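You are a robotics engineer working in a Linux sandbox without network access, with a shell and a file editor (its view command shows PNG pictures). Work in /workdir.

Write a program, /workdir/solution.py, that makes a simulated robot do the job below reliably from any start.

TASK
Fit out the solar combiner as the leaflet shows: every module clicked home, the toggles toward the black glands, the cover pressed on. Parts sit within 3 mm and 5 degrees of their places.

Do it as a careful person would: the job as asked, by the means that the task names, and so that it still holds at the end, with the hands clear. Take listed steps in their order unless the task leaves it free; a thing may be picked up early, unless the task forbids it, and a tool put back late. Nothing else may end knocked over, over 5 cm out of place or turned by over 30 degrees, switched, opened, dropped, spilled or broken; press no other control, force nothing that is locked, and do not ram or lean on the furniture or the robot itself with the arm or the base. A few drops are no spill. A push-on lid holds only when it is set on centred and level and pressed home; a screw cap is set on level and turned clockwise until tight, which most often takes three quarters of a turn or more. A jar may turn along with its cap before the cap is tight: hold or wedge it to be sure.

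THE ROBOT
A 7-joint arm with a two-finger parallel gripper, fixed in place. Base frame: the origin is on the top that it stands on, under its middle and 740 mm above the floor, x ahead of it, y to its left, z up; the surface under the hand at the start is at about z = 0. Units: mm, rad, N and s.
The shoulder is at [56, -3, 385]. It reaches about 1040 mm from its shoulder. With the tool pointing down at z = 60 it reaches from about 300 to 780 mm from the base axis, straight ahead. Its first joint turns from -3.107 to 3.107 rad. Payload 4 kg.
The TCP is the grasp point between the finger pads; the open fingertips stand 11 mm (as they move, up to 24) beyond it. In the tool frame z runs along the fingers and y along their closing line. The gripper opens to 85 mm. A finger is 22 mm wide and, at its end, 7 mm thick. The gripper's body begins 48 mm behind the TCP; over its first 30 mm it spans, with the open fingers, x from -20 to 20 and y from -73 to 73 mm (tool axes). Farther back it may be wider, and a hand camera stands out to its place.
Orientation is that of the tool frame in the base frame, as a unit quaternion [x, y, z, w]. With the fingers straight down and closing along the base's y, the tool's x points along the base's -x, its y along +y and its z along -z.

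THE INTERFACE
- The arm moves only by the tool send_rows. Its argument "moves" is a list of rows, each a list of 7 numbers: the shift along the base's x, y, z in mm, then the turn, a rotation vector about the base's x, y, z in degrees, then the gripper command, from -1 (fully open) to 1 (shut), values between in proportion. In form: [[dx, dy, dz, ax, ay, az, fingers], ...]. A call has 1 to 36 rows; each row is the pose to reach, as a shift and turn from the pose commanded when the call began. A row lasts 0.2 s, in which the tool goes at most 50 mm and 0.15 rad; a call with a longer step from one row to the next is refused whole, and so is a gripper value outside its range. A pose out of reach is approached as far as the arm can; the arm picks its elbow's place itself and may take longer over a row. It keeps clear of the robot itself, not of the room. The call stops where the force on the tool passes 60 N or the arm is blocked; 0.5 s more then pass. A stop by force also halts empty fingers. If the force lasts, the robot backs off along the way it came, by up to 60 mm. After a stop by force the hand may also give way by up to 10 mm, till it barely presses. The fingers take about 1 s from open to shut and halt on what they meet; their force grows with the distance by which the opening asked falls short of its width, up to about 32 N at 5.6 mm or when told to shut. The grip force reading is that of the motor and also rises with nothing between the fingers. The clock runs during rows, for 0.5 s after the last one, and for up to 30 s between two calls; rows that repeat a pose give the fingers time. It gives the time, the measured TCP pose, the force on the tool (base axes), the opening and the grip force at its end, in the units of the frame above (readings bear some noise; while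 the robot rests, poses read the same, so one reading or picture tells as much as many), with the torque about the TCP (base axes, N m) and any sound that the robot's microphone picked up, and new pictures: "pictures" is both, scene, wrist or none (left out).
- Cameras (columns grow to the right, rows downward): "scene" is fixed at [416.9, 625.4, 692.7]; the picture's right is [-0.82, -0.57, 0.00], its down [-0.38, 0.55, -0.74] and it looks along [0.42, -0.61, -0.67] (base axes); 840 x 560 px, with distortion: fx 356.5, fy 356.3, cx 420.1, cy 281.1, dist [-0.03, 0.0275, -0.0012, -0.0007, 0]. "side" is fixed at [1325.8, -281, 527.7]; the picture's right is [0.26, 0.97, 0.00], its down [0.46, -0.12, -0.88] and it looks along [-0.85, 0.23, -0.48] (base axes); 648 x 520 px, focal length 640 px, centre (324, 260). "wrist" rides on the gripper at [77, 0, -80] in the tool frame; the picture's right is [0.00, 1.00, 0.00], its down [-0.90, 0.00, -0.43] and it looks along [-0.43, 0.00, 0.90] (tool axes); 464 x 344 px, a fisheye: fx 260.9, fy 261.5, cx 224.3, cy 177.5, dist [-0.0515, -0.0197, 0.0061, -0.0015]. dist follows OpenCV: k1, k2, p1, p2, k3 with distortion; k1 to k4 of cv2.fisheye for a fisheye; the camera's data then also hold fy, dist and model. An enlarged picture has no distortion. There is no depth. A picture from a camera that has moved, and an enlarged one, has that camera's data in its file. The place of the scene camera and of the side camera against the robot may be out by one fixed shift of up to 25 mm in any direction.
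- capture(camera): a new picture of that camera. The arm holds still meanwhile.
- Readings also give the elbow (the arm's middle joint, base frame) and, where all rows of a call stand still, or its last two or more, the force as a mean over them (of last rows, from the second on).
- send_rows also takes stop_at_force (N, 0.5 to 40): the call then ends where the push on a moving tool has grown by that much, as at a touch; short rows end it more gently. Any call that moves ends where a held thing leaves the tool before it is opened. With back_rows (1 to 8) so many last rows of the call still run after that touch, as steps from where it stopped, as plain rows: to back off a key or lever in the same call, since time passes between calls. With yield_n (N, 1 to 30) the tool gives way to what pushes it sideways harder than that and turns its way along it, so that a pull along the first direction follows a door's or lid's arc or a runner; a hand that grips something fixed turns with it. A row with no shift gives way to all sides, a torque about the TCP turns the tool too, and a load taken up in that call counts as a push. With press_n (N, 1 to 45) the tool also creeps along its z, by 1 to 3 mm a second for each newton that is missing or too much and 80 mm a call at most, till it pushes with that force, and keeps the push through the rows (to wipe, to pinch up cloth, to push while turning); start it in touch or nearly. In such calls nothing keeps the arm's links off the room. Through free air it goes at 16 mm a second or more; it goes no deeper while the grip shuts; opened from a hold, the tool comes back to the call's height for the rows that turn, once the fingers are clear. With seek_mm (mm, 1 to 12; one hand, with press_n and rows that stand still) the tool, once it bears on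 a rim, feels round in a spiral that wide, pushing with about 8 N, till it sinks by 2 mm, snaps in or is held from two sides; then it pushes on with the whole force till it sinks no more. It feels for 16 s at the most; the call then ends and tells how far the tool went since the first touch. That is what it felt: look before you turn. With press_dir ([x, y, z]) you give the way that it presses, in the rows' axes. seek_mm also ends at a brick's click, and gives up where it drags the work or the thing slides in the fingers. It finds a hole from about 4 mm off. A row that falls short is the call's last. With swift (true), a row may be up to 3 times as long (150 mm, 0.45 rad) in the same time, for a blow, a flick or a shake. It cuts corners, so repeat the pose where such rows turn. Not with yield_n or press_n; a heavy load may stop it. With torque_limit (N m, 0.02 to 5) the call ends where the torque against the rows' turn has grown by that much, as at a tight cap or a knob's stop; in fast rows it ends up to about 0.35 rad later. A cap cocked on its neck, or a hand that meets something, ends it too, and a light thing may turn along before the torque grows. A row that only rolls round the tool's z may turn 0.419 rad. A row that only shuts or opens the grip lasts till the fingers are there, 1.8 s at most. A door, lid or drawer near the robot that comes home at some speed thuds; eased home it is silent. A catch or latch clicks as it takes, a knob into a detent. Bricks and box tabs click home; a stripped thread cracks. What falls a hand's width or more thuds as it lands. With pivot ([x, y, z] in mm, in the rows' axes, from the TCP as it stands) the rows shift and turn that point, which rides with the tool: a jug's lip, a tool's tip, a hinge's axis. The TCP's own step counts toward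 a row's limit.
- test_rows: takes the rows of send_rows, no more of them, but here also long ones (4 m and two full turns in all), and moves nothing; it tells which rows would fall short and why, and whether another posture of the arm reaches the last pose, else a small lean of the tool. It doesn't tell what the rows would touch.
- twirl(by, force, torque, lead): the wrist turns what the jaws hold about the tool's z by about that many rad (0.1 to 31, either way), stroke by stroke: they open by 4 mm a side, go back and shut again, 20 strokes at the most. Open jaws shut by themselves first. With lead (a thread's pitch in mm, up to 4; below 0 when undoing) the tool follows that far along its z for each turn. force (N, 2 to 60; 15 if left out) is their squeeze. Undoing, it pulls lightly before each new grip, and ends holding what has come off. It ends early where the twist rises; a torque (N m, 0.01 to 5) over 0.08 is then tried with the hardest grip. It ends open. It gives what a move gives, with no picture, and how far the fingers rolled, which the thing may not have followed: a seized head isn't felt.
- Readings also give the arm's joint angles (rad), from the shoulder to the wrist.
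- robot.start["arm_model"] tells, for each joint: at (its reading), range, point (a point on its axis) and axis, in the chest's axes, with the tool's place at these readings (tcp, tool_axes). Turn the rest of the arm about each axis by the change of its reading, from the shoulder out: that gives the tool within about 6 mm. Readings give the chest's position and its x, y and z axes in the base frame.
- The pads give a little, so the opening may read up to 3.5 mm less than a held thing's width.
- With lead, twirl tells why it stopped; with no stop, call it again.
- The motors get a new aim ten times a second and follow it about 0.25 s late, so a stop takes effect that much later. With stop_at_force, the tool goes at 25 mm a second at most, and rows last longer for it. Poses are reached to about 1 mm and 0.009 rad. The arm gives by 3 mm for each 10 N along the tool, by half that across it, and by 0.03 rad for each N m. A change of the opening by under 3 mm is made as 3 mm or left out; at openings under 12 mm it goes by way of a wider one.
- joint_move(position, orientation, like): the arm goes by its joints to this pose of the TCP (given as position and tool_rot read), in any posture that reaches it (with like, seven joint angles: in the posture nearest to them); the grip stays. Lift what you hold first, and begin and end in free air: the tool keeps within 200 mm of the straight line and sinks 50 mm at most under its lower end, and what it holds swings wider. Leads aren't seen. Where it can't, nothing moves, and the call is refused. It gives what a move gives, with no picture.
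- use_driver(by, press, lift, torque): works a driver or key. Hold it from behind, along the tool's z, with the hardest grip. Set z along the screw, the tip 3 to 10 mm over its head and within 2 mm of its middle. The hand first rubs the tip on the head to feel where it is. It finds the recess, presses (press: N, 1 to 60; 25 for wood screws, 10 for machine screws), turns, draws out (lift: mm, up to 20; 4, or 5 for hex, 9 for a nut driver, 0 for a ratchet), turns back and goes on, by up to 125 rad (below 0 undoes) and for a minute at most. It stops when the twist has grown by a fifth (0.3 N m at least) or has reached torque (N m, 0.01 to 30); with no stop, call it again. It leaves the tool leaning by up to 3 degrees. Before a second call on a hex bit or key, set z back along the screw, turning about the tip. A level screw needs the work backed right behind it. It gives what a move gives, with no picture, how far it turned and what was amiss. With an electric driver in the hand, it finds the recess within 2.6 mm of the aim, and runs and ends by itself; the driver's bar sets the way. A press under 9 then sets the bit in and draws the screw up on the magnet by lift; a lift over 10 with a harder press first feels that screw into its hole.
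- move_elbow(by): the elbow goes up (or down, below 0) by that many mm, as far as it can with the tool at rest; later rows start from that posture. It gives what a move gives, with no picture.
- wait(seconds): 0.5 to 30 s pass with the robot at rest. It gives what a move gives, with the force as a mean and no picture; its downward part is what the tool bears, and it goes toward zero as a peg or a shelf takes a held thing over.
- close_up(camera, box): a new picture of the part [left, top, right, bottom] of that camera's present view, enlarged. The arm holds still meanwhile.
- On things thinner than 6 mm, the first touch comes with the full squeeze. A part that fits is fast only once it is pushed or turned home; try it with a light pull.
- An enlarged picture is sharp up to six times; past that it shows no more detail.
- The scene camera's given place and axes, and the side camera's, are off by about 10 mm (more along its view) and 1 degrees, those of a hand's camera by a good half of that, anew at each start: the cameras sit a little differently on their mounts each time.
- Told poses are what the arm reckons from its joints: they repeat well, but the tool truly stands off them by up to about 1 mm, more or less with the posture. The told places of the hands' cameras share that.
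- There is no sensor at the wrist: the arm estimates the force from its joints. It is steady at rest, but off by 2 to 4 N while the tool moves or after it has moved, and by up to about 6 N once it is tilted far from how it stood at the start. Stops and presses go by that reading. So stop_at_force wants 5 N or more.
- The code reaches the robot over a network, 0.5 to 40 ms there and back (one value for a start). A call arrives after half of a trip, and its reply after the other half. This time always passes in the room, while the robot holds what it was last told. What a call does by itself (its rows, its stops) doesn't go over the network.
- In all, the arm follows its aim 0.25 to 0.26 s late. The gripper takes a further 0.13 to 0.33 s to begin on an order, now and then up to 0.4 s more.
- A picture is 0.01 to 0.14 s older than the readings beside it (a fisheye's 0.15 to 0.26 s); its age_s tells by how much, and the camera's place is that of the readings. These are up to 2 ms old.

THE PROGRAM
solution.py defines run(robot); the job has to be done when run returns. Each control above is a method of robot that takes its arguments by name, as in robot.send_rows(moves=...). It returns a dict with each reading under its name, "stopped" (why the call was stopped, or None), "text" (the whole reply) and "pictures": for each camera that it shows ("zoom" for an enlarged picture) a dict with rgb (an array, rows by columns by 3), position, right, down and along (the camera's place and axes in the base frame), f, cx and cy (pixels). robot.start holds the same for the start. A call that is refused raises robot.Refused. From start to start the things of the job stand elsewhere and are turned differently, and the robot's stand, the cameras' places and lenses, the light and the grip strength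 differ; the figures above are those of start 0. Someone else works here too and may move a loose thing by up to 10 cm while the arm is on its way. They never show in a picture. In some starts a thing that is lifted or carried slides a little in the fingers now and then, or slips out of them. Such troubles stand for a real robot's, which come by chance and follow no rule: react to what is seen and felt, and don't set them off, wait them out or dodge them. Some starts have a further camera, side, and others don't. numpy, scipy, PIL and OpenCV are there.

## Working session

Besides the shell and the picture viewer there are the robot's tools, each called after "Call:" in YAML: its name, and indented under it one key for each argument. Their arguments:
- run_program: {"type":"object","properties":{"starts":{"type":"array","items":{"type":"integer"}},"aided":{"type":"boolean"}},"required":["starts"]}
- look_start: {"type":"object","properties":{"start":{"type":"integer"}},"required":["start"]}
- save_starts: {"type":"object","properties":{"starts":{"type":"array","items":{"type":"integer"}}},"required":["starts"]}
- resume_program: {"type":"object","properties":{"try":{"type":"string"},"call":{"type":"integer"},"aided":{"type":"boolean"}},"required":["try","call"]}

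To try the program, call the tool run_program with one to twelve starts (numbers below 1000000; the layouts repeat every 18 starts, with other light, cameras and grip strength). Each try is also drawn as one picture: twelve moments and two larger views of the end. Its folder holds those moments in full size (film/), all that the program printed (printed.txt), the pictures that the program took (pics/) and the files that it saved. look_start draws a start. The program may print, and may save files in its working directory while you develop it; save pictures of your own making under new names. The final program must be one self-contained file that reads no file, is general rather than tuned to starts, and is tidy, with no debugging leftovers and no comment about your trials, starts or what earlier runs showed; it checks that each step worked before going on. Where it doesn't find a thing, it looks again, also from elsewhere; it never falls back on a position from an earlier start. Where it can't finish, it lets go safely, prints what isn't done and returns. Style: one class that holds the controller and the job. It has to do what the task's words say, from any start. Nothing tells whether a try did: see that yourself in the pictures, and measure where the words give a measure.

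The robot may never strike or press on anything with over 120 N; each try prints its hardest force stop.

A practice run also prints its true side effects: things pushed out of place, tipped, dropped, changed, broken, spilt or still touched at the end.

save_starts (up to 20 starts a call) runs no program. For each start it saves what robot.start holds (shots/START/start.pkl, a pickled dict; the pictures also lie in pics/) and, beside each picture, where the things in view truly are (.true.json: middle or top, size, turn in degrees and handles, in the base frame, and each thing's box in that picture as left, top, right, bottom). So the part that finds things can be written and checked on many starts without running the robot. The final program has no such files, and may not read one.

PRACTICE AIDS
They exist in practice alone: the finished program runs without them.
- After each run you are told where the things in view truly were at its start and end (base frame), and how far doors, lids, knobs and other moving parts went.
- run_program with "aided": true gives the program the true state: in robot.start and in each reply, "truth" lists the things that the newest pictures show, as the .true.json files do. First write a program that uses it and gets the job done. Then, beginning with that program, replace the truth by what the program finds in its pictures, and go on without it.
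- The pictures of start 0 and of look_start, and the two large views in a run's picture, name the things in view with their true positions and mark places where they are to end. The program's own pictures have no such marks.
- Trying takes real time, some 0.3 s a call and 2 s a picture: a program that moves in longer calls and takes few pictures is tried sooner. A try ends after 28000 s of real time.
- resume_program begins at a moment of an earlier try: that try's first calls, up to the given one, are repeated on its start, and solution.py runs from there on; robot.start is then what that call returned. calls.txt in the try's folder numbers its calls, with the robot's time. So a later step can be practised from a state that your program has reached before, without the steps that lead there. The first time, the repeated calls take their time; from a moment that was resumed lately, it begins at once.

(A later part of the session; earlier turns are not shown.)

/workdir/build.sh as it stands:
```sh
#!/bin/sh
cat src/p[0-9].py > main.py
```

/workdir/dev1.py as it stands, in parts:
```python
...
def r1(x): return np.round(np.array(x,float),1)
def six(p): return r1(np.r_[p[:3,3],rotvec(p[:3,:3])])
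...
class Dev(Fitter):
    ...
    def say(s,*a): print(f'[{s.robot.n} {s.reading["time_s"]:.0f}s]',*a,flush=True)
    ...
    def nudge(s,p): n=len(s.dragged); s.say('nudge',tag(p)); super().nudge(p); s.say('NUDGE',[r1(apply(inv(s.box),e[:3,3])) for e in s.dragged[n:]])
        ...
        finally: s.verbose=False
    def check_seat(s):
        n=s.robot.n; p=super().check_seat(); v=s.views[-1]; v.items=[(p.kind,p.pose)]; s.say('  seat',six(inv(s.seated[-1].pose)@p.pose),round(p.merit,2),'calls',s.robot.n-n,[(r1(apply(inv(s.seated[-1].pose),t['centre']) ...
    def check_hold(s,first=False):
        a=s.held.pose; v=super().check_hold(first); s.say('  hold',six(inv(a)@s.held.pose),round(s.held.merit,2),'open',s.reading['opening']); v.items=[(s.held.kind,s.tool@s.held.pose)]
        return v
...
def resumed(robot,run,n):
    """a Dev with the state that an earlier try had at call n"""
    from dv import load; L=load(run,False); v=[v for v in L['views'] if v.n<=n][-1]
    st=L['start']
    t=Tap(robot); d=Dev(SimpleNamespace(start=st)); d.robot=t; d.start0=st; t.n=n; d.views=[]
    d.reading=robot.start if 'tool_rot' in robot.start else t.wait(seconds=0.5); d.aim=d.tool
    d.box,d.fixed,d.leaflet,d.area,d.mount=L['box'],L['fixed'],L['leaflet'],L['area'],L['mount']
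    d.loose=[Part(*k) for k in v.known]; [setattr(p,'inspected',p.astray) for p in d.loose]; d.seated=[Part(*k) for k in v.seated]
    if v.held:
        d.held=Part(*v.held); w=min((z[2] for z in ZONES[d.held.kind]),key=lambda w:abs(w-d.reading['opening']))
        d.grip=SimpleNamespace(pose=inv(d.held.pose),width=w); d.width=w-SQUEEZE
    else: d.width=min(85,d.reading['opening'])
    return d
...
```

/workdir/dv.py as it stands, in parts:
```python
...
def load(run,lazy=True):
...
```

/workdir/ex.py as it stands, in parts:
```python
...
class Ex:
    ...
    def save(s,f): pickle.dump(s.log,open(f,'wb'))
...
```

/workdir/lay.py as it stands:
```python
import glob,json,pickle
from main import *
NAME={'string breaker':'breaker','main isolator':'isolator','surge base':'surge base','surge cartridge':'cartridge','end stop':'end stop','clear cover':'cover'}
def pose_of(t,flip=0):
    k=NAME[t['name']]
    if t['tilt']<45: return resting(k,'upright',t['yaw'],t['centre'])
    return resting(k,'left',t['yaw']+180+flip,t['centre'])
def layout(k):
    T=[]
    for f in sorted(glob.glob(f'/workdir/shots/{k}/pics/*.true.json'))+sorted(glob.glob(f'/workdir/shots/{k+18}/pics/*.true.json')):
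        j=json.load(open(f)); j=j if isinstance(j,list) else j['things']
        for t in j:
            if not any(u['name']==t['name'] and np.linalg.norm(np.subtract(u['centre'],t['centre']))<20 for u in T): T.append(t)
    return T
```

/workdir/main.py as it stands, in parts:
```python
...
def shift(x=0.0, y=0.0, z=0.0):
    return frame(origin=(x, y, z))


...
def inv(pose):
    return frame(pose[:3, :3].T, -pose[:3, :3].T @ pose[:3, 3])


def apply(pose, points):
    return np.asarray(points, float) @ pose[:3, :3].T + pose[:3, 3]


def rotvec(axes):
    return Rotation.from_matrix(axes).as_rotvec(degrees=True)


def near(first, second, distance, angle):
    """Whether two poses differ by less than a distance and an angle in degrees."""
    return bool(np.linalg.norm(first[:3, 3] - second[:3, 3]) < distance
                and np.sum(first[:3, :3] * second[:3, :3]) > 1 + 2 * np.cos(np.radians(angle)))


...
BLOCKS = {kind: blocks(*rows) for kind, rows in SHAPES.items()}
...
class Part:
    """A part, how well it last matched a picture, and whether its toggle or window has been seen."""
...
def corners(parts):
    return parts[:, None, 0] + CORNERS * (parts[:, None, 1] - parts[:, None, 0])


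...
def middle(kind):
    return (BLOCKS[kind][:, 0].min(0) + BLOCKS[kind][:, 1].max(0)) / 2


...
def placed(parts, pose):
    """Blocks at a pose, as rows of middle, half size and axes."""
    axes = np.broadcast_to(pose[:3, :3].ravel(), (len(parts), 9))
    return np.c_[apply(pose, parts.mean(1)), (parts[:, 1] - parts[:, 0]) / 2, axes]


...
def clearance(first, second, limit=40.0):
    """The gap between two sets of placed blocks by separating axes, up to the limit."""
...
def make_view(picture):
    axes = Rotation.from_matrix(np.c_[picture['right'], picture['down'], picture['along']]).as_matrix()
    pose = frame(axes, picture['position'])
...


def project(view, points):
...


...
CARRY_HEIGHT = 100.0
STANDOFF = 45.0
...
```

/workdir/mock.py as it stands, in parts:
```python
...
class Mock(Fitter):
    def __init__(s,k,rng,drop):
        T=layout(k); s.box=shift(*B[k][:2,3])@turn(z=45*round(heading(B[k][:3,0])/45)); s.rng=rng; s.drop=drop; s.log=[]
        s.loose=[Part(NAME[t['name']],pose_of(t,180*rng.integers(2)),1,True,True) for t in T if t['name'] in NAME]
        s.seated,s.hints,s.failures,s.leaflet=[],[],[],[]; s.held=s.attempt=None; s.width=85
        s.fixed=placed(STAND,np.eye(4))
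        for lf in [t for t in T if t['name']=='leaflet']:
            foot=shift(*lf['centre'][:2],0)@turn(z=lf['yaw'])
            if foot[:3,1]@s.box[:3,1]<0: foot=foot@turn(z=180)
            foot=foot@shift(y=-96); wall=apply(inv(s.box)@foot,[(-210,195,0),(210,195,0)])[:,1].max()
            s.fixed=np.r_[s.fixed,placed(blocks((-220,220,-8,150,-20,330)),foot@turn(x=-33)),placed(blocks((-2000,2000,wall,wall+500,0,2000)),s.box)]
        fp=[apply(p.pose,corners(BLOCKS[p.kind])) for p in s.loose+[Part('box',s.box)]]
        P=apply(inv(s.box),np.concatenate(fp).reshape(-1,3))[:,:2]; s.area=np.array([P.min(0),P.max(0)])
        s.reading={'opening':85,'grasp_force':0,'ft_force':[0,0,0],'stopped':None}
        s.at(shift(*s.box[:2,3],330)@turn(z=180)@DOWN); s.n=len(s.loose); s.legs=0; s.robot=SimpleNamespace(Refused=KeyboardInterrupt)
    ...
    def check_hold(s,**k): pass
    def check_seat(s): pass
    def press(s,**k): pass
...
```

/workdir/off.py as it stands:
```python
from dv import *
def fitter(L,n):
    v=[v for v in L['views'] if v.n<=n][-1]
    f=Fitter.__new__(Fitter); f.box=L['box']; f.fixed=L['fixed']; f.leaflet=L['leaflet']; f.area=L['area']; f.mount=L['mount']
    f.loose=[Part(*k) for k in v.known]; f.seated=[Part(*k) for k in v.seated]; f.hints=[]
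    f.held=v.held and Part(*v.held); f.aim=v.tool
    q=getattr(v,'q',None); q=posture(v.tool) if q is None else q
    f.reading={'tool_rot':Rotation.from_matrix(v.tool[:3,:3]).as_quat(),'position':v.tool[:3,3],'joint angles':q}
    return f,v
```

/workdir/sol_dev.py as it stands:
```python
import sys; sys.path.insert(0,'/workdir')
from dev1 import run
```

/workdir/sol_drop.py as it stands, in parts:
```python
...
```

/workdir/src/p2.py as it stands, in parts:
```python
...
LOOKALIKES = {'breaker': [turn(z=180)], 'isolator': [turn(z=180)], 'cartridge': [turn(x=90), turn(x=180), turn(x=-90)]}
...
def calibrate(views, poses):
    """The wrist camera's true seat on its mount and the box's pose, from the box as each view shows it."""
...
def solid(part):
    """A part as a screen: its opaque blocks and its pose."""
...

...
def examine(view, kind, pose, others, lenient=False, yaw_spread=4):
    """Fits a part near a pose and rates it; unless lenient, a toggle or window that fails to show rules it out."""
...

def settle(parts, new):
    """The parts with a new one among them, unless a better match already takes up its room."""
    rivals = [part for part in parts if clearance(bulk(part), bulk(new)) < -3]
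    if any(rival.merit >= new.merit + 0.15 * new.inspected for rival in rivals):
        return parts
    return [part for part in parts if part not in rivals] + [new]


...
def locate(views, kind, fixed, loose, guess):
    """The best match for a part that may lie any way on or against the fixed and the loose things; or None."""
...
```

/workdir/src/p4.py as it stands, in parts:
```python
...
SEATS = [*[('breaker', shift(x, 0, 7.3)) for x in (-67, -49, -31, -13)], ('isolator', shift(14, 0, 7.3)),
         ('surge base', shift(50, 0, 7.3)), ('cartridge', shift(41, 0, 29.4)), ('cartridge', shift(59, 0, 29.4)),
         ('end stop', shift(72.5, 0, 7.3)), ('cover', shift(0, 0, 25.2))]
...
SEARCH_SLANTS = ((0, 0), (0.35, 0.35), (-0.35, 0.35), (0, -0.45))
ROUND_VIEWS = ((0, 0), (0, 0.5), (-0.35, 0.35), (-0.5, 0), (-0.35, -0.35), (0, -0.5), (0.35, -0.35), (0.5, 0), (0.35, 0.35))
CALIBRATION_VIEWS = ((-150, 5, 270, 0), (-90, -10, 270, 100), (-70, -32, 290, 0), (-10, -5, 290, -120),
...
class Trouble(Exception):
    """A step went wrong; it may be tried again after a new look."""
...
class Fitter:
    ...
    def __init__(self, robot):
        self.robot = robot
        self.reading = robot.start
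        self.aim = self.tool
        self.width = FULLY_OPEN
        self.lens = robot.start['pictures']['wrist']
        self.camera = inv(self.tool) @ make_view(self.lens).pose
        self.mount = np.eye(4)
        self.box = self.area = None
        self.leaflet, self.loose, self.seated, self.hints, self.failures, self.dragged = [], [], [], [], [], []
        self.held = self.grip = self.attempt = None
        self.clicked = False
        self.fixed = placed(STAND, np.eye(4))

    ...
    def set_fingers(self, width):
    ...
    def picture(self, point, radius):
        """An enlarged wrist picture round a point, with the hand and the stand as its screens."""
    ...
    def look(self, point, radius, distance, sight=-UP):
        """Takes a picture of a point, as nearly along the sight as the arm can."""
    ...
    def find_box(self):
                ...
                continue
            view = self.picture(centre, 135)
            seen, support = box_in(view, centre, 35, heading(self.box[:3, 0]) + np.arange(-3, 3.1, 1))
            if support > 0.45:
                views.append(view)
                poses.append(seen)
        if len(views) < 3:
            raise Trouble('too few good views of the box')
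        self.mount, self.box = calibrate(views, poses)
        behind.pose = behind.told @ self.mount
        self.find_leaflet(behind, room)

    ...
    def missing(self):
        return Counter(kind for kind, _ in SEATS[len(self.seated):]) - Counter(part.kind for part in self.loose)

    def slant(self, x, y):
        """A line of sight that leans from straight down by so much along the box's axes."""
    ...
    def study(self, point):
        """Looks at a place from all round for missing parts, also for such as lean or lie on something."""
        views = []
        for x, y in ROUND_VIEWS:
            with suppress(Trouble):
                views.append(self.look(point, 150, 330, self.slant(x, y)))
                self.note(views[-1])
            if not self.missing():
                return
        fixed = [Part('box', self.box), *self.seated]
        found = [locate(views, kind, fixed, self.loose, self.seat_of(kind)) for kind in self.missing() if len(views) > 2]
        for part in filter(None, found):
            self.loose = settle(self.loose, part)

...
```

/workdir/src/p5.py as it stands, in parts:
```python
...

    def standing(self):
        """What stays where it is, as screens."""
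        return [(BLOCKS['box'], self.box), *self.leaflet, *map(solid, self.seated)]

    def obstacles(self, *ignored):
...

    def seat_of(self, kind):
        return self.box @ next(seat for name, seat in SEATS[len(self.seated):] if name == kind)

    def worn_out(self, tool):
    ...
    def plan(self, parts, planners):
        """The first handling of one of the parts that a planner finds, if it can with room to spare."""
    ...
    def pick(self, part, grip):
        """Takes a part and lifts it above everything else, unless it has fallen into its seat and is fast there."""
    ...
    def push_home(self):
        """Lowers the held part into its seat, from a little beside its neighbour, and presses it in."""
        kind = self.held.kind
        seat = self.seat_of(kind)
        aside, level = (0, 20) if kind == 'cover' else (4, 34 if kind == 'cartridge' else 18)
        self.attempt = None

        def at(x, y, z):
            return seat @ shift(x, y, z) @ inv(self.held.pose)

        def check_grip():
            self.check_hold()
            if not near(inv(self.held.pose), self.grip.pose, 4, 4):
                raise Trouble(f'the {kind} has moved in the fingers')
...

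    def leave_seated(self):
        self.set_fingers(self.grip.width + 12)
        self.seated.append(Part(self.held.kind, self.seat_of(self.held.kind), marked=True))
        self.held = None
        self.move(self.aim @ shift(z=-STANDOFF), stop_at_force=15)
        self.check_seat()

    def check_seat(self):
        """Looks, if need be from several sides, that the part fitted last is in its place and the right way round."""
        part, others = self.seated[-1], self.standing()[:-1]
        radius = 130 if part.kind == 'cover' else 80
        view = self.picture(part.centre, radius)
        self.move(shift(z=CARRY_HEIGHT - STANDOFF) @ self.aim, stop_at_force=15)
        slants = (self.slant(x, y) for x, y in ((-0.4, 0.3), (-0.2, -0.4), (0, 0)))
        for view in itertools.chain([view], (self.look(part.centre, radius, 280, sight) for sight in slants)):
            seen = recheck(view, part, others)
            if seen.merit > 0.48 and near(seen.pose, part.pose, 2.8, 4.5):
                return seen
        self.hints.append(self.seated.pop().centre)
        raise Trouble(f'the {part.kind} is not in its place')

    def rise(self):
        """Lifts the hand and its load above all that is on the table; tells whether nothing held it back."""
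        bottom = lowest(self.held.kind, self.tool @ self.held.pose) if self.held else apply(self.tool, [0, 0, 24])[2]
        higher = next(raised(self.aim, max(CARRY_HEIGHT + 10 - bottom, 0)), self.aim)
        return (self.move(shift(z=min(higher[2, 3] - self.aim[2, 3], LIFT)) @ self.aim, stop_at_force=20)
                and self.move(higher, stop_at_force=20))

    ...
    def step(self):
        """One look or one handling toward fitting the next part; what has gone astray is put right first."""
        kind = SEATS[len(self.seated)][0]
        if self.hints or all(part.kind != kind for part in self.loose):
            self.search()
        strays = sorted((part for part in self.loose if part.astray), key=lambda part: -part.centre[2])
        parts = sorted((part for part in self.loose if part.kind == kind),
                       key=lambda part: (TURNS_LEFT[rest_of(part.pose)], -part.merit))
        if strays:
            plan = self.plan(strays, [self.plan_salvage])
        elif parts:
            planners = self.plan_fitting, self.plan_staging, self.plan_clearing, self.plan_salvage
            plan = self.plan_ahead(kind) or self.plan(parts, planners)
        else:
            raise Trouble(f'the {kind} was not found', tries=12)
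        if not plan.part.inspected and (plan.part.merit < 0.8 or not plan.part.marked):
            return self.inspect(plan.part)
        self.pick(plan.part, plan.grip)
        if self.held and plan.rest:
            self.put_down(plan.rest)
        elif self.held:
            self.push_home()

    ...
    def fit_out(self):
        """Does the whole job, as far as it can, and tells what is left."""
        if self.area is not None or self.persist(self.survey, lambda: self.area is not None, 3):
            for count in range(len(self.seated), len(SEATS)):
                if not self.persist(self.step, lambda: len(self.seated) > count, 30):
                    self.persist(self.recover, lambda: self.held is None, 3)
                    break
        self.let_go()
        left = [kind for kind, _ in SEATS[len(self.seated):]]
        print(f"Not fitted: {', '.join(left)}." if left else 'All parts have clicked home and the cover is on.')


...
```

View /workdir/v/a.png

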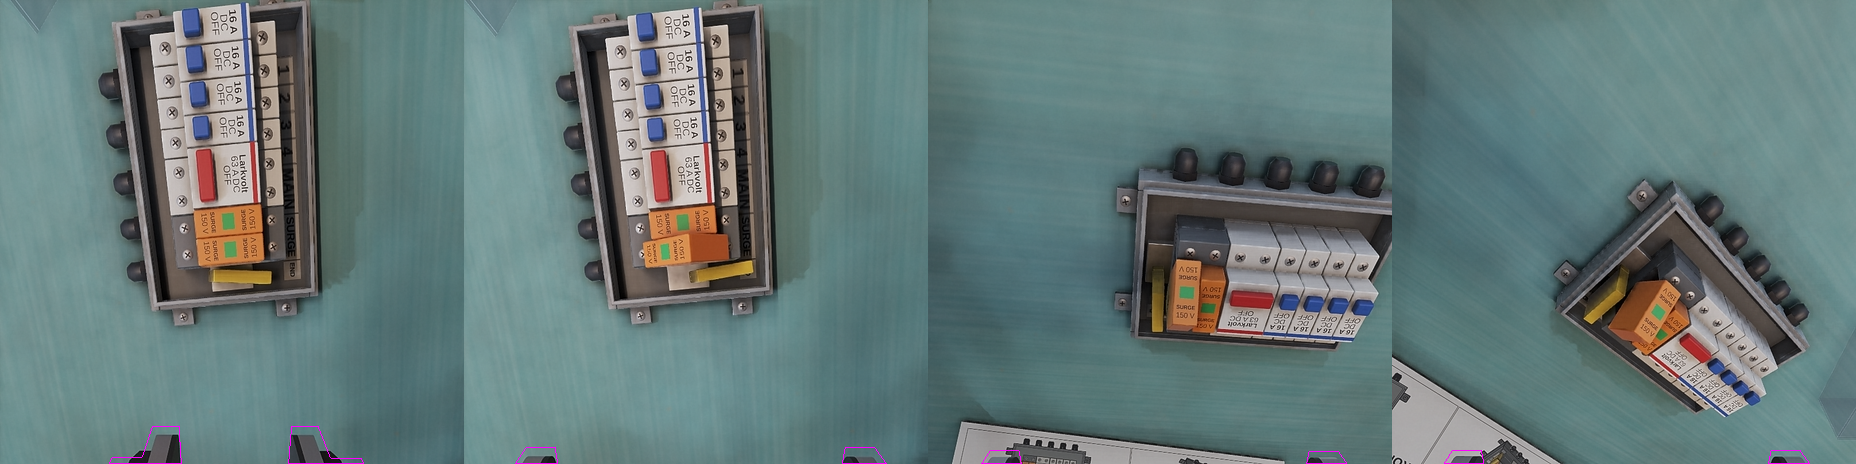

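```bash
cd /workdir && cat > solution.py <<'E'
import sys; sys.path.insert(0,'/workdir')
import dev1
from dev1 import *
from PIL import Image
def job(d):
    orig=d.move; k=[0]
    def move(g,*a,**kw):
        ok=orig(g,*a,**kw); r=d.reading
        print('tool',six(inv(d.box)@d.tool),'F',r1(r['ft_force']@d.box[:3,:3]),'M',np.round(r['moment']@d.box[:3,:3],2),r['opening'])
        t=d.robot.send_rows(moves=[[0,0,0,0,0,0,1-2*d.width/85]],pictures='both')
        print('   ',[(x['name'][-7:],r1(apply(inv(d.box),x['centre'])).tolist(),x['tilt']) for x in t['truth'] if ('cartr' in x['name'] or 'stop' in x['name'])])
        Image.fromarray(t['pictures']['wrist']['rgb']).save(f'n{k[0]}.png')
        sc=make_view(t['pictures']['scene']); c=project(sc,apply(d.box,[75,0,70]))
        z=d.robot.close_up(camera='scene',box=[int(c[0]-55),int(c[1]-55),int(c[0]+55),int(c[1]+55)])
        Image.fromarray(z['pictures']['zoom']['rgb']).save(f's{k[0]}.png'); k[0]+=1
        return ok
    d.move=move
    p=[p for p in d.loose if p.kind=='end stop'][0]; print(six(inv(d.box)@p.pose))
    d.nudge(p); d.fit_out=lambda:None
def run(robot): dev1.run(robot,('035_start56',1302),job)
E
```

```text
(no output)
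```

Call:
resume_program:
  try: "035_start56"
  call: 1302
  aided: true

```text
start 56: the program ran to its end; ended at 2419 s after 22 calls; force stops 0; side effects: none; picture: runs/037_start56/film.png
truly, at the start (base frame, mm): string breaker middle [578.0, 314.0, 36.0], turned -134.0 degrees; string breaker middle [658.0, 317.0, 36.0], turned -129.0 degrees; string breaker middle [708.0, 381.0, 36.0], turned -162.0 degrees; string breaker middle [573.0, 416.0, 36.0], turned -127.0 degrees; main isolator middle [555.0, 131.0, 18.0], turned 100.0 degrees; surge base middle [564.0, 517.0, 18.0], turned -130.0 degrees; surge cartridge middle [400.0, 477.0, 9.0], turned 106.0 degrees; surge cartridge middle [303.0, 268.0, 9.0], turned 161.0 degrees; end stop middle [394.0, 361.0, 5.0], turned -48.0 degrees; clear cover middle [321.0, -30.0, 39.0], turned -150.0 degrees
truly, at the end (base frame, mm): string breaker middle [484.0, 265.0, 43.0], turned -135.0 degrees; string breaker middle [496.0, 277.0, 43.0], turned -135.0 degrees; string breaker middle [458.0, 239.0, 43.0], turned -135.0 degrees; string breaker middle [471.0, 252.0, 43.0], turned -135.0 degrees; main isolator middle [439.0, 220.0, 43.0], turned -135.0 degrees; surge base middle [414.0, 195.0, 30.0], turned 45.0 degrees; surge cartridge middle [407.0, 187.0, 59.0], turned -135.0 degrees; surge cartridge middle [419.0, 200.0, 51.0], turned 45.0 degrees; end stop middle [414.0, 157.0, 25.0], turned -131.0 degrees; clear cover middle [503.0, 496.0, 39.0], turned -90.0 degrees; leaflet middle [626.0, -89.0, 133.0], turned -142.0 degrees
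done seated 8 picks 0 troubles 0 cpu 3 wall 23
```

```bash
cd /workdir && cat runs/037_start56/out.txt | cut -c1-220; python3 -c "
from PIL import Image
ims=[Image.open(f'runs/037_start56/s{k}.png').resize((400,400)) for k in range(1,7)]
W=Image.new('RGB',(1200,800))
for k,i in enumerate(ims): W.paste(i,(400*(k%3),400*(k//3)))
W.save('v/a.png')"
```

```text
[ 77.9   2.7   8.9  -0.5  13.5 172.8]
[1302 2392s] nudge end s:up(396,172)0.77
tool [ 82.6 -14.  179.    0.2 180.    0.2] F [-2.5 -1.1  0.1] M [ 0.09 -0.11 -0.12] 0.0
    [('rtridge', [59.4, 2.5, 59.2], 42), ('rtridge', [41.7, 1.8, 51.2], 0), ('nd stop', [76.4, 13.8, 25.2], 11)]
tool [ 82.7 -13.1  77.3   0.3 180.    0.2] F [-2.3 -0.8  0.5] M [-0.01 -0.23 -0.03] 0.0
    [('rtridge', [59.4, 2.5, 59.2], 42), ('rtridge', [41.7, 1.8, 51.2], 0), ('nd stop', [76.4, 13.8, 25.2], 11)]
tool [ 82.9 -13.   67.5   0.3 180.    0.2] F [-2.5 -2.2  0.1] M [ 0.2  -0.22 -0.02] 0.0
    [('rtridge', [59.4, 2.5, 59.2], 42), ('rtridge', [41.7, 1.8, 51.2], 0), ('nd stop', [76.4, 13.8, 25.2], 11)]
tool [ 86.5   1.4  66.6   0.3 180.    0.2] F [-2.  -1.3  0. ] M [ 0.14 -0.21 -0.16] 0.0
    [('rtridge', [59.4, 2.5, 59.2], 42), ('rtridge', [41.7, 1.8, 51.2], 0), ('nd stop', [75.7, 28.6, 25.2], 11)]
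tool [  86.6    0.8  116.7   -0.2 -179.9   -0.2] F [-1.7 -0.4 -0.1] M [-0.09 -0.23 -0.09] 0.0
    [('rtridge', [59.4, 2.5, 59.2], 42), ('rtridge', [41.7, 1.8, 51.2], 0), ('nd stop', [75.7, 28.6, 25.2], 11)]
tool [  86.3    1.2  133.6   -0.2 -179.9   -0.2] F [-1.6 -0.7  0. ] M [-0.16 -0.08 -0.07] 0.0
    [('rtridge', [59.4, 2.5, 59.2], 42), ('rtridge', [41.7, 1.8, 51.2], 0), ('nd stop', [75.7, 28.6, 25.2], 11)]
tool [ 86.7   1.2 133.9   0.3 180.    0.2] F [-0.9 -0.5  0.1] M [-0.19 -0.01 -0.1 ] 85.3
    [('rtridge', [59.4, 2.5, 59.2], 42), ('rtridge', [41.7, 1.8, 51.2], 0), ('nd stop', [75.7, 28.6, 25.2], 11)]
[1324 2418s] NUDGE [array([86.6,  1.1, 66.1])]
```

View /workdir/v/a.png

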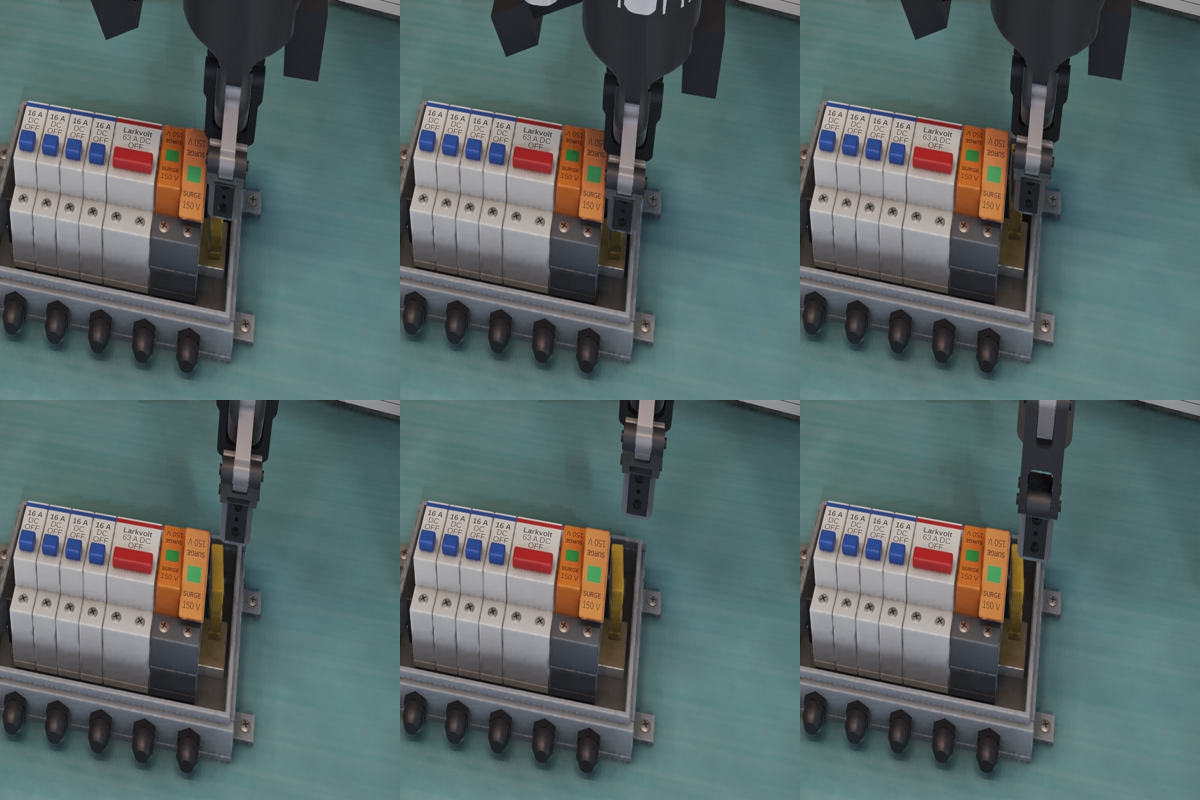

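```bash
cd /workdir && cat > solution.py <<'E'
import sys; sys.path.insert(0,'/workdir')
import dev1
from dev1 import *
from PIL import Image
def job(d):
    def tr():
        r=d.reading
        print('tool',six(inv(d.box)@d.tool),'q',np.round(d.joints,2).tolist())
        t=d.robot.send_rows(moves=[[0,0,0,0,0,0,1-2*d.width/85]],pictures='both')
        print('   ',[(x['name'][-7:],r1(apply(inv(d.box),x['centre'])).tolist(),x['tilt']) for x in t['truth'] if ('cartr' in x['name'] or 'stop' in x['name'])])
    tr()
    orig=d.leg
    def leg(q,*a): orig(q,*a); tr()
    d.leg=leg
    p=[p for p in d.loose if p.kind=='end stop'][0]; print(six(inv(d.box)@p.pose))
    d.nudge(p); d.fit_out=lambda:None
def run(robot): dev1.run(robot,('035_start56',1302),job)
E
```

```text
(no output)
```

Call:
resume_program:
  try: "035_start56"
  call: 1302
  aided: true

```text
start 56: the program ran to its end; ended at 2413 s after 10 calls; force stops 0; side effects: none; picture: runs/038_start56/film.png
truly, at the start (base frame, mm): string breaker middle [578.0, 314.0, 36.0], turned -134.0 degrees; string breaker middle [658.0, 317.0, 36.0], turned -129.0 degrees; string breaker middle [708.0, 381.0, 36.0], turned -162.0 degrees; string breaker middle [573.0, 416.0, 36.0], turned -127.0 degrees; main isolator middle [555.0, 131.0, 18.0], turned 100.0 degrees; surge base middle [564.0, 517.0, 18.0], turned -130.0 degrees; surge cartridge middle [400.0, 477.0, 9.0], turned 106.0 degrees; surge cartridge middle [303.0, 268.0, 9.0], turned 161.0 degrees; end stop middle [394.0, 361.0, 5.0], turned -48.0 degrees; clear cover middle [321.0, -30.0, 39.0], turned -150.0 degrees
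truly, at the end (base frame, mm): string breaker middle [484.0, 265.0, 43.0], turned -135.0 degrees; string breaker middle [496.0, 277.0, 43.0], turned -135.0 degrees; string breaker middle [458.0, 239.0, 43.0], turned -135.0 degrees; string breaker middle [471.0, 252.0, 43.0], turned -135.0 degrees; main isolator middle [439.0, 220.0, 43.0], turned -135.0 degrees; surge base middle [414.0, 195.0, 30.0], turned 45.0 degrees; surge cartridge middle [407.0, 187.0, 59.0], turned -135.0 degrees; surge cartridge middle [419.0, 200.0, 51.0], turned 45.0 degrees; end stop middle [413.0, 158.0, 25.0], turned -131.0 degrees; clear cover middle [503.0, 496.0, 39.0], turned -90.0 degrees; leaflet middle [626.0, -89.0, 133.0], turned -142.0 degrees
done seated 8 picks 0 troubles 0 cpu 1 wall 7
```

```bash
cd /workdir && cat runs/038_start56/out.txt | cut -c1-220; grep -n -e UNSEEN -e SEATED -e DROP -e ' seat ' runs/035_start56/out.txt | tail -22 | cut -c1-200
```

```text
tool [ 48.9  59.7 257.1  87.3 136.9 -15.6] q [0.22, 0.63, -0.01, 1.54, -0.19, 1.27, -0.5]
    [('rtridge', [59.4, 2.5, 59.2], 42), ('rtridge', [41.7, 1.8, 51.2], 0), ('nd stop', [76.4, 13.8, 25.2], 11)]
[ 77.9   2.7   8.9  -0.5  13.5 172.8]
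[1303 2392s] nudge end s:up(396,172)0.77
tool [  82.8  -13.3  179.    -0.2 -180.    -0. ] q [0.52, 0.5, 0.0, 2.09, -0.0, 0.56, 0.28]
    [('rtridge', [59.4, 2.5, 59.2], 42), ('rtridge', [41.7, 1.8, 51.2], 0), ('nd stop', [76.4, 13.8, 25.2], 11)]
[1312 2413s] NUDGE [array([86.6,  1.1, 66.1])]
61:[224 417s] SEATED breaker
69:[266 505s] DROP breaker travel [10.  0.]
71:[275 515s]   UNSEEN string breaker [405.0, 186.0, 32.0] box [62.  2. 32.] tilt 92 [12.0, 53.0]
108:[420 800s]   seat [-0.2  0.3 -0.2 -0.   0.  -0.3] 0.98 calls 3 [([-0.5, 2.0, 0.6], 0)]
109:[420 800s] SEATED breaker
125:[486 924s] DROP isolator descent 94
128:[495 933s]   UNSEEN main isolator [423.0, 177.0, 37.0] box [55. 21. 37.] tilt 77 [5.0, 70.0]
162:[623 1190s]   seat [ 0.2  0.3  0.2 -0.  -0.  -0.1] 1.07 calls 3 [([-0.6, 1.9, 0.5], 0)]
163:[623 1190s] SEATED isolator
191:[738 1387s] DROP surge base travel [6. 6.]
193:[747 1397s]   UNSEEN surge base [396.0, 203.0, 32.0] box [ 56. -17.  32.] tilt 7 [5.0, 59.0]
224:[861 1611s]   seat [-0.2  0.2 -0.1  0.   0.  -0.3] 0.83 calls 3 [([-1.2, 1.8, 0.9], 0)]
225:[861 1611s] SEATED surge base
240:[932 1743s] DROP cartridge travel [-19.  -1.]
242:[941 1754s]   UNSEEN surge cartridge [661.0, 119.0, 9.0] box [-72. 230.   9.] tilt 90 [0.0, 18.0]
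273:[1045 1919s]   seat [ 1.3  0.1 -0.2  0.   0.  -0. ] 0.98 calls 3 [([0.7, 1.8, 0.7], 1)]
274:[1045 1919s] SEATED cartridge
285:[1093 2025s] DROP cartridge travel [7. 9.]
316:[1198 2207s]   seat [ 0.4  0.2 -0.  -0.   0.   0.4] 1.1 calls 3 [([-0.3, 1.8, 0.7], 1)]
317:[1198 2207s] SEATED cartridge
333:[1275 2346s] DROP end stop descent 58
335:[1284 2357s]   UNSEEN end stop [398.0, 171.0, 26.0] box [77.  7. 26.] tilt 9 [6.0, 46.0]
```

```bash
cd /workdir && rm -rf src_v2 && cp -r src src_v2 && python3 - <<'E'
import re
def sub(f,a,b,n=1):
    s=open(f).read(); assert s.count(a)>=1,(f,a); 
    if n: assert s.count(a)==n,(f,a,s.count(a))
    open(f,'w').write(s.replace(a,b))
p4,p5='src/p4.py','src/p5.py'
sub(p4,"""        self.box = self.area = None
""","""        self.box = self.area = None
        self.seats = [Part(kind, pose) for kind, pose in SEATS]
""")
sub(p4,"""        self.mount, self.box = calibrate(views, poses)
""","""        self.mount, self.box = calibrate(views, poses)
        self.seats = [Part(kind, self.box @ pose) for kind, pose in SEATS]
""")
sub(p4,"""        return Counter(kind for kind, _ in SEATS[len(self.seated):]) - Counter(part.kind for part in self.loose)""",
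"""        return Counter(self.unfitted()) - Counter(part.kind for part in self.loose)""")
sub(p4,"""        found = [locate(views, kind, fixed, self.loose, self.seat_of(kind)) for kind in self.missing() if len(views) > 2]
""","""        kinds = self.missing() if len(views) > 2 else ()
        found = [locate(views, kind, fixed, self.loose, self.seat(kind).pose) for kind in kinds]
""")
sub(p5,'''    def standing(self):
        """What stays where it is, as screens."""
        return [(BLOCKS['box'], self.box), *self.leaflet, *map(solid, self.seated)]
''','''    def standing(self, ignored=None):
        """What stays where it is, as screens."""
        return [(BLOCKS['box'], self.box), *self.leaflet, *(solid(part) for part in self.seated if part is not ignored)]
''')
sub(p5,'''    def seat_of(self, kind):
        return self.box @ next(seat for name, seat in SEATS[len(self.seated):] if name == kind)
''','''    def unfitted(self):
        return [seat.kind for seat in self.seats if seat not in self.seated]

    def seat(self, kind):
        """A part of this kind as it would sit in the first free place for it."""
        return min((seat for seat in self.seats if seat.kind == kind), key=lambda seat: seat in self.seated)
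''')
s=open(p5).read()
i=s.index("    def leave_seated(self):"); j=s.index("    def rise(self):")
s=s[:i]+'''    def leave_seated(self):
        part, self.held = self.seat(self.held.kind), None
        self.seated.append(part)
        self.set_fingers(self.grip.width + 12)
        self.move(self.aim @ shift(z=-STANDOFF), stop_at_force=15)
        view = self.picture(*framing([part]))
        self.move(shift(z=CARRY_HEIGHT - STANDOFF) @ self.aim, stop_at_force=15)
        self.check_seats([part], view)

    def check_seats(self, parts, *views):
        """Looks, if need be from several sides, that fitted parts are in their places and the right way round."""
        more = (self.look(*framing(parts), 280, self.slant(x, y)) for x, y in CHECK_SLANTS)
        for view in itertools.chain(views, more):
            parts = [part for part in parts if not in_place(view, part, self.standing(part))]
            if not parts:
                return
        self.seated = [part for part in self.seated if part not in parts]
        self.hints += [part.centre for part in parts]
        raise Trouble(f'the {parts[0].kind} is not in its place')

'''+s[j:]
s=re.sub(r"self\.seat_of\(([a-z.]+)\)",r"self.seat(\1).pose",s)
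open(p5,'w').write(s)
sub(p5,"""        aside, level = (0, 20) if kind == 'cover' else (4, 34 if kind == 'cartridge' else 18)
""","""        aside = 4 if clearance(placed(BLOCKS[kind], seat @ shift(4, 0, 11)), self.obstacles()) > 0 else 0
        level = {'cover': 20, 'cartridge': 34}.get(kind, 18)
""")
sub(p5,"        kind = SEATS[len(self.seated)][0]\n","        kind = self.unfitted()[0]\n")
sub(p5,"""        self.pick(plan.part, plan.grip)
""","""        if kind == 'cover' and not plan.rest:
            self.check_seats(self.seated)
        self.pick(plan.part, plan.grip)
""")
sub(p5,"""        left = [kind for kind, _ in SEATS[len(self.seated):]]
        print(f"Not fitted: {', '.join(left)}." if left else""","""        left = self.unfitted()
        print(f"Not fitted: {', '.join(left)}." if left else""")
sub(p4,"""ROUND_VIEWS =""","""CHECK_SLANTS = ((-0.4, 0.3), (-0.2, -0.4), (0, 0), (0.3, 0.3))
ROUND_VIEWS =""")
sub('src/p2.py','''def settle(parts, new):''','''def in_place(view, part, others):
    """Whether the view shows a part at its pose, with its toggle or window where that should be."""
    seen = examine(view, part.kind, part.pose, others)
    return seen.merit > 0.48 and near(seen.pose, part.pose, 2.8, 4.5)


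def framing(parts):
    """The middle and the radius of a picture of these parts."""
    points = np.concatenate([apply(part.pose, corners(BLOCKS[part.kind])) for part in parts]).reshape(-1, 3)
    centre = (points.min(0) + points.max(0)) / 2
    return centre, np.clip(np.linalg.norm(points - centre, axis=1).max() + 25, 80, 130)


def settle(parts, new):''')
E
./build.sh; grep -n "seat_of" *.py src/*.py | grep -v '^solution' | cut -c1-120; cat dv.py lay.py | head -60
```

```text
dev1.py:46:        p=inv(s.seat_of(s.held.kind))@s.tool@s.held.pose if s.verbose and s.held else None
old_main.py:1144:    def seat_of(self, kind):
old_main.py:1173:                     if workable(kind, pose, self.seat_of(kind), later)), None)
old_main.py:1178:            for pose, grip in ways_to_seat(part.kind, part.pose, self.seat_of(part.kind),
old_main.py:1325:        seat = self.seat_of(kind)
sol_drop.py:9:        done[k]+=1; seat=d.seat_of(kind); H=inv(d.held.pose)
st.py:14:    p=locate(V,kind,[Part('box',f.box)]+f.seated,f.loose,f.seat_of(kind))
t29.py:10:    p=locate(c.views,c.kind,[Part('box',f.box)]+f.seated,f.loose,f.seat_of(c.kind))
t9.py:8:    st=staging(kind,grip,rest,spots,f.seat_of(kind),ob,f.joints) if rest else origin
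import pickle,time,glob
from main import *
from vw import tile
np.set_printoptions(precision=2,suppress=True,linewidth=160)
class Lazy(SimpleNamespace):
    def __getattr__(s,k):
        if k!='image': raise AttributeError(k)
        return cv2.GaussianBlur(s.rgb.astype(np.float32),(0,0),.7)
def load(run,lazy=True):
    f=open(glob.glob(f'/workdir/runs/{run}/log.pkl')[0],'rb'); L=pickle.load(f)
    if isinstance(L,tuple):
        R=[L]
        while True:
            try: R.append(pickle.load(f))
            except Exception: break
        L=dict(R[-1][1],views=[r[0] for r in R],start=pickle.load(open(f.name[:-7]+'start.pkl','rb')))
    L['views']=[Lazy(**{'riddles':[]}|{k:x for k,x in v.__dict__.items() if k!='image'}) for v in L['views']]
    return L
def draw(v,items,sc=1,tag='',screens=True):
    im=cv2.resize(v.rgb[...,::-1].copy(),None,fx=sc,fy=sc,interpolation=cv2.INTER_CUBIC)
    if screens:
        for parts,pose in v.screens:
            m=cv2.resize(outline(v,parts,pose),None,fx=sc,fy=sc); cv2.drawContours(im,cv2.findContours(m,0,1)[0],-1,(255,0,255))
    for kind,pose,*c in items:
        P,H=edges(kind)[:2]; ok=~hidden(P,apply(inv(pose),v.pose[:3,3]),BLOCKS[kind][COLOURS[kind]!='glass'])
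        for a,b in zip(project(v,apply(pose,(P-H*.6)[ok])),project(v,apply(pose,(P+H*.6)[ok]))):
            if abs(np.r_[a,b]).max()<3000: cv2.line(im,tuple((((a+.5)*sc-.5)*16).astype(int)),tuple((((b+.5)*sc-.5)*16).astype(int)),c[0] if c else (0,0,255),1,cv2.LINE_AA,4)
    cv2.putText(im,str(tag),(5,20),0,.6,(0,255,255),2)
    return im
def mapim(v):
    m=colour_maps(v); C=dict(table=(90,90,0),white=(255,255,255),dark=(140,0,140),orange=(0,120,255),yellow=(0,255,255),blue=(255,0,0),red=(0,0,255),green=(0,255,0))
    im=np.zeros(v.rgb.shape,np.float32)
    for k,c in C.items(): im=im*(1-m[k][...,None])+m[k][...,None]*np.array(c)
    return im.astype(np.uint8)
import glob,json,pickle
from main import *
NAME={'string breaker':'breaker','main isolator':'isolator','surge base':'surge base','surge cartridge':'cartridge','end stop':'end stop','clear cover':'cover'}
def pose_of(t,flip=0):
    k=NAME[t['name']]
    if t['tilt']<45: return resting(k,'upright',t['yaw'],t['centre'])
    return resting(k,'left',t['yaw']+180+flip,t['centre'])
def layout(k):
    T=[]
    for f in sorted(glob.glob(f'/workdir/shots/{k}/pics/*.true.json'))+sorted(glob.glob(f'/workdir/shots/{k+18}/pics/*.true.json')):
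        j=json.load(open(f)); j=j if isinstance(j,list) else j['things']
        for t in j:
            if not any(u['name']==t['name'] and np.linalg.norm(np.subtract(u['centre'],t['centre']))<20 for u in T): T.append(t)
    return T
```

```bash
cd /workdir && sed -i 's/\([a-z]\)\.seat_of(\([a-z.]*\))/\1.seat(\2).pose/' dev1.py sol_drop.py st.py t29.py && python3 - <<'E'
s=open('dev1.py').read()
i=s.index("    def check_seat(s):"); j=s.index("    def check_hold(s")
s=s[:i]+'''    def check_seats(s,parts,*views):
        import main
        n=s.robot.n; orig=main.in_place; rec=[]
        def ip(view,part,others):
            e=examine(view,part.kind,part.pose,others); d=inv(part.pose)@e.pose
            rec.append(f'{part.kind[0]}{e.merit:.2f}/{np.linalg.norm(d[:3,3]):.1f}/{np.linalg.norm(rotvec(d[:3,:3])):.1f}'); view.items=view.items+[(e.kind,e.pose)]
            return orig(view,part,others)
        main.in_place=ip
        try: super().check_seats(parts,*views)
        finally:
            main.in_place=orig; v=s.views[-1]
            s.say('  seat' if len(parts)==1 else 'AUDIT',*rec,'calls',s.robot.n-n,[(r1(apply(inv(parts[-1].pose),t['centre'])-middle(parts[-1].kind)).tolist(),t['tilt']) for t in v.truth or [] if np.linalg.norm(t['centre']-parts[-1].centre)<9])
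'''+s[j:]
s=s.replace("d.seated=[Part(*k) for k in v.seated]","d.seats=[Part(k,d.box@p) for k,p in SEATS]; d.seated=[x for x in d.seats if any(near(x.pose,k[1],1,1) for k in v.seated)]")
open('dev1.py','w').write(s)
s=open('off.py').read()
s=s.replace("f.seated=[Part(*k) for k in v.seated]; f.hints=[]","f.seats=[Part(k,f.box@p) for k,p in SEATS]; f.seated=[x for x in f.seats if any(near(x.pose,k[1],1,1) for k in v.seated)]; f.hints=[]; f.failures=[]; f.dragged=[]")
open('off.py','w').write(s)
s=open('mock.py').read()
s=s.replace("s.seated,s.hints,s.failures,s.leaflet=[],[],[],[];","s.seated,s.hints,s.failures,s.leaflet,s.dragged=[],[],[],[],[]; s.seats=[Part(k,s.box@p) for k,p in SEATS];").replace("def check_seat(s): pass","def check_seats(s,*a): pass")
open('mock.py','w').write(s)
E
cat > t40.py <<'E'
from off import *
import sys
R={}
for run in sys.argv[1:]:
    L=load(run); n=0; row=[]
    for v in L['views']:
        if len(v.seated)>n:
            f,_=fitter(L,v.n); p=f.seated[-1]; v.image=v.image; v.maps=None
            e=examine(v,p.kind,p.pose,f.standing(p)); row.append(f'{e.merit:.2f}'+'!'*(not in_place(v,p,f.standing(p))))
        n=len(v.seated)
    print(run,*row)
E
ls runs | grep -e '^03[0-3]' -e '^02[6-9]' | xargs -P 8 -n 4 python3 t40.py 2>&1 | tail -50; nproc
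```

```text
           ~~~~~~~~~~~~~~~~~~~~~~~~~~~~~~~~~~~~~~~~~^^^
IndexError: list index out of range
Traceback (most recent call last):
  File "/workdir/t40.py", line 5, in <module>
    L=load(run); n=0; row=[]
  File "/workdir/dv.py", line 10, in load
    f=open(glob.glob(f'/workdir/runs/{run}/log.pkl')[0],'rb'); L=pickle.load(f)
           ~~~~~~~~~~~~~~~~~~~~~~~~~~~~~~~~~~~~~~~~~^^^
IndexError: list index out of range
Traceback (most recent call last):
  File "/workdir/t40.py", line 5, in <module>
    L=load(run); n=0; row=[]
  File "/workdir/dv.py", line 10, in load
    f=open(glob.glob(f'/workdir/runs/{run}/log.pkl')[0],'rb'); L=pickle.load(f)
           ~~~~~~~~~~~~~~~~~~~~~~~~~~~~~~~~~~~~~~~~~^^^
IndexError: list index out of range
032_start58
032_start61 0.87 0.86
032_start64
032_start68
030_start51 0.98 1.05 0.92 1.04 1.07 0.76 1.01 1.07 0.00! 0.77
Traceback (most recent call last):
  File "/workdir/t40.py", line 5, in <module>
    L=load(run); n=0; row=[]
  File "/workdir/dv.py", line 10, in load
    f=open(glob.glob(f'/workdir/runs/{run}/log.pkl')[0],'rb'); L=pickle.load(f)
           ~~~~~~~~~~~~~~~~~~~~~~~~~~~~~~~~~~~~~~~~~^^^
IndexError: list index out of range
027_start36 0.88 0.84 0.80 0.93 1.06 0.68 1.02 1.05 0.88 0.50
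Traceback (most recent call last):
  File "/workdir/t40.py", line 5, in <module>
    L=load(run); n=0; row=[]
  File "/workdir/dv.py", line 10, in load
    f=open(glob.glob(f'/workdir/runs/{run}/log.pkl')[0],'rb'); L=pickle.load(f)
           ~~~~~~~~~~~~~~~~~~~~~~~~~~~~~~~~~~~~~~~~~^^^
IndexError: list index out of range
033_start49 0.92 0.95 0.97 0.99 0.99 0.71 0.99 1.06 0.63 0.50
033_start53 0.93 1.01 0.91 1.01 1.06 0.79 1.00 1.09 0.78 0.44!
026_start1 0.98 1.00 0.99 0.99 1.05 0.79 1.02 1.10 0.90 0.70
026_start10 0.99 1.00 1.01 1.04 1.00 0.82 0.98 1.07 0.76 0.88
026_start15 0.95 0.98 0.99 0.87 1.02 0.69 1.02
026_start2 0.95 0.95 1.00 0.96 1.01 0.82 0.95 0.00! 0.00! 0.60
030_start41 0.95 0.95 1.05 0.99 1.09 0.82 0.96 1.12 0.72 0.35!
030_start42 0.95 0.94 1.01 0.96 1.08 0.80 0.99 1.03 0.84 0.92
030_start43 0.87 0.92 0.94 0.85 0.93 0.75 0.90 1.03 0.77 0.49
030_start50 0.89 0.89 0.93 0.90 1.02 0.72 0.96 1.04 0.77 0.74
033_start37
033_start38 0.96 0.98 1.01 1.01 1.01 0.83 1.11 1.13 0.00! 0.59
033_start40 0.96 0.91 0.95 1.03 1.05 0.76 1.07 1.03 0.00! 0.45!
033_start46 0.86 0.85 0.85 0.97 0.98 0.69 0.92 1.06 0.76 0.47!
2
```

```bash
cd /workdir && python3 - <<'E'
def sub(f,a,b,n=1):
    s=open(f).read(); assert s.count(a)==n,(f,a,s.count(a))
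    open(f,'w').write(s.replace(a,b))
sub('src/p2.py',"""    seen = examine(view, part.kind, part.pose, others)
    return seen.merit > 0.48 and near(seen.pose, part.pose, 2.8, 4.5)""","""    seen = examine(view, part.kind, part.pose, others, lenient=True)
    return seen.merit > 0.48 and near(seen.pose, part.pose, 2.8, 4.5) and (seen.marked or part.kind not in LOOKALIKES)""")
sub('dev1.py',"e=examine(view,part.kind,part.pose,others);","e=examine(view,part.kind,part.pose,others,True);")
sub('dev1.py',"{np.linalg.norm(rotvec(d[:3,:3])):.1f}')","{np.linalg.norm(rotvec(d[:3,:3])):.1f}'+'*'*e.marked)")
sub('t40.py',"f.standing(p)); row","f.standing(p),True); row")
E
./build.sh; ls runs/*/log.pkl | cut -d/ -f2 | grep -e '^03[0-3]' -e '^02[6-9]' | xargs -P 2 -n 4 python3 t40.py 2>&1 | tail -50; (python3 mock.py 1 0.15 0 2 4 6 8 10 12 14 16 > m1.txt & python3 mock.py 1 0.15 1 3 5 7 9 11 13 15 17 > m2.txt; wait); cat m1.txt m2.txt | cut -c1-220
```

```text
027_start36 0.88 0.84 0.80 0.93 1.06 0.68 1.02 1.05 0.88 0.81
027_start47 0.93 0.96 1.04 1.06 1.07 0.72 1.12 1.09 0.79 0.78
027_start50
029_start36 0.66
026_start1 0.98 1.00 0.99 0.99 1.05 0.79 1.02 1.10 0.91 0.95
026_start10 0.99 1.00 1.01 1.04 1.00 0.82 0.98 1.07 0.84 0.96
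026_start15 0.95 0.98 0.99 0.87 1.02 0.69 1.02
026_start2 0.95 0.95 1.00 0.96 1.01 0.82 0.95 0.74! 0.00! 0.95
030_start50 0.89 0.89 0.93 0.90 1.02 0.72 0.96 1.04 0.82 0.78
030_start51 0.98 1.05 0.92 1.04 1.07 0.76 1.01 1.07 0.00! 0.91
032_start54 1.00
032_start55 0.98 0.94
030_start39 0.98 0.87 0.93 0.97 0.93 0.70 0.99 1.04 0.85 0.75
030_start41 0.95 0.95 1.05 0.99 1.09 0.82 0.96 1.12 0.83 0.93
030_start42 0.95 0.94 1.01 0.96 1.08 0.80 0.99 1.03 0.92 0.95
030_start43 0.87 0.92 0.94 0.85 0.93 0.75 0.90 1.03 0.77 0.75
032_start58
032_start61 0.87 0.86
032_start64
032_start68
033_start49 0.92 0.95 0.97 0.99 0.99 0.71 0.99 1.06 0.80 0.82
033_start53 0.93 1.01 0.91 1.01 1.06 0.79 1.00 1.09 0.84 0.75
033_start37
033_start38 0.96 0.98 1.01 1.01 1.01 0.83 1.11 1.13 0.00! 0.85
033_start40 0.96 0.91 0.95 1.03 1.05 0.76 1.07 1.03 0.00! 0.86
033_start46 0.86 0.85 0.85 0.97 0.98 0.69 0.92 1.06 0.86 0.75
0 10 ok B B B BuB IlIuI SlSuS ClCuC CuC ElEuE V   2
2 10 ok B B B BuB I~bIuI~fI~rIrIuI~bIuI S~uSuS CuC CuC ElEuE V   2
4 10 ok B B B BuB I~fIuI SlSuS ClCuC~uC CuC EuE VuV   2
6 10 ok B~fB~fB~uB B BuB BuB IuI SuS CuC CuC VuElEuE~uE V   2
8 10 ok B~fB B BuB BuB IuI SuS~oS~oSlSuS~fS~oSrS~uS C~uC CuC~fCuC EuE V   3
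10 10 ok B B~rB BuB BuB IuI SlSuS CuC CuC ElEuE~lEuE V   2
12 10 ok B B BuB BuB~lBuB IuI S~oS~oSlSuS~fSuS ClClCuC CuC ElElEuE V  {'no free way for the arm.': 1} 3
14 10 ok B B BuB B~fBuB I~uI S~fSuS C~uC~lC~uC CuC EuE V   1
16 10 ok B B B BuB IuI SuS C~fClCfCuC C~fCuC ElEuE V   2
1 10 ok B B B B IuI SuS C~lC?reachuC CuC~lCuC ElEuE VuV   1
3 10 ok B~bB B B BbB~rBuB~uB~uB IuI S~lSlS~fSuS C~uC ClCuC ElEuE V   2
5 10 ok B B B BuB IuI SlSuS ClClCuC CuC EuE VuV   1
7 10 ok B~rB B~bBuB~fBbBuB B~rB~lBlB~bBuB BuB IuI SuS ClCuC CuC EuE V   2
9 10 ok B B B BuB IlIuI SuS CuC C~uC EuE~uE V   1
11 10 ok B~uB B B BuB IuI S~fSuS C~fCuC CfCuC~lCuC VuElEuE~uE V   2
13 10 ok B B B B~fBuB IlIuI SuS CuC CuC E~lEuE V   1
15 10 ok B~fB B B~rBuB BuB IuI SuS~lSuS ClCuC~oCuC C~lClCuC ElEuE V   7
17 10 ok B B BuB BuB IlI~rIuI~fI~lIuI~uIuI SlSuS~lSuS ClCuC CuC E~oEbEuE V   2
```

```bash
cd /workdir && cp sol_dev.py solution.py
```

```text
(no output)
```

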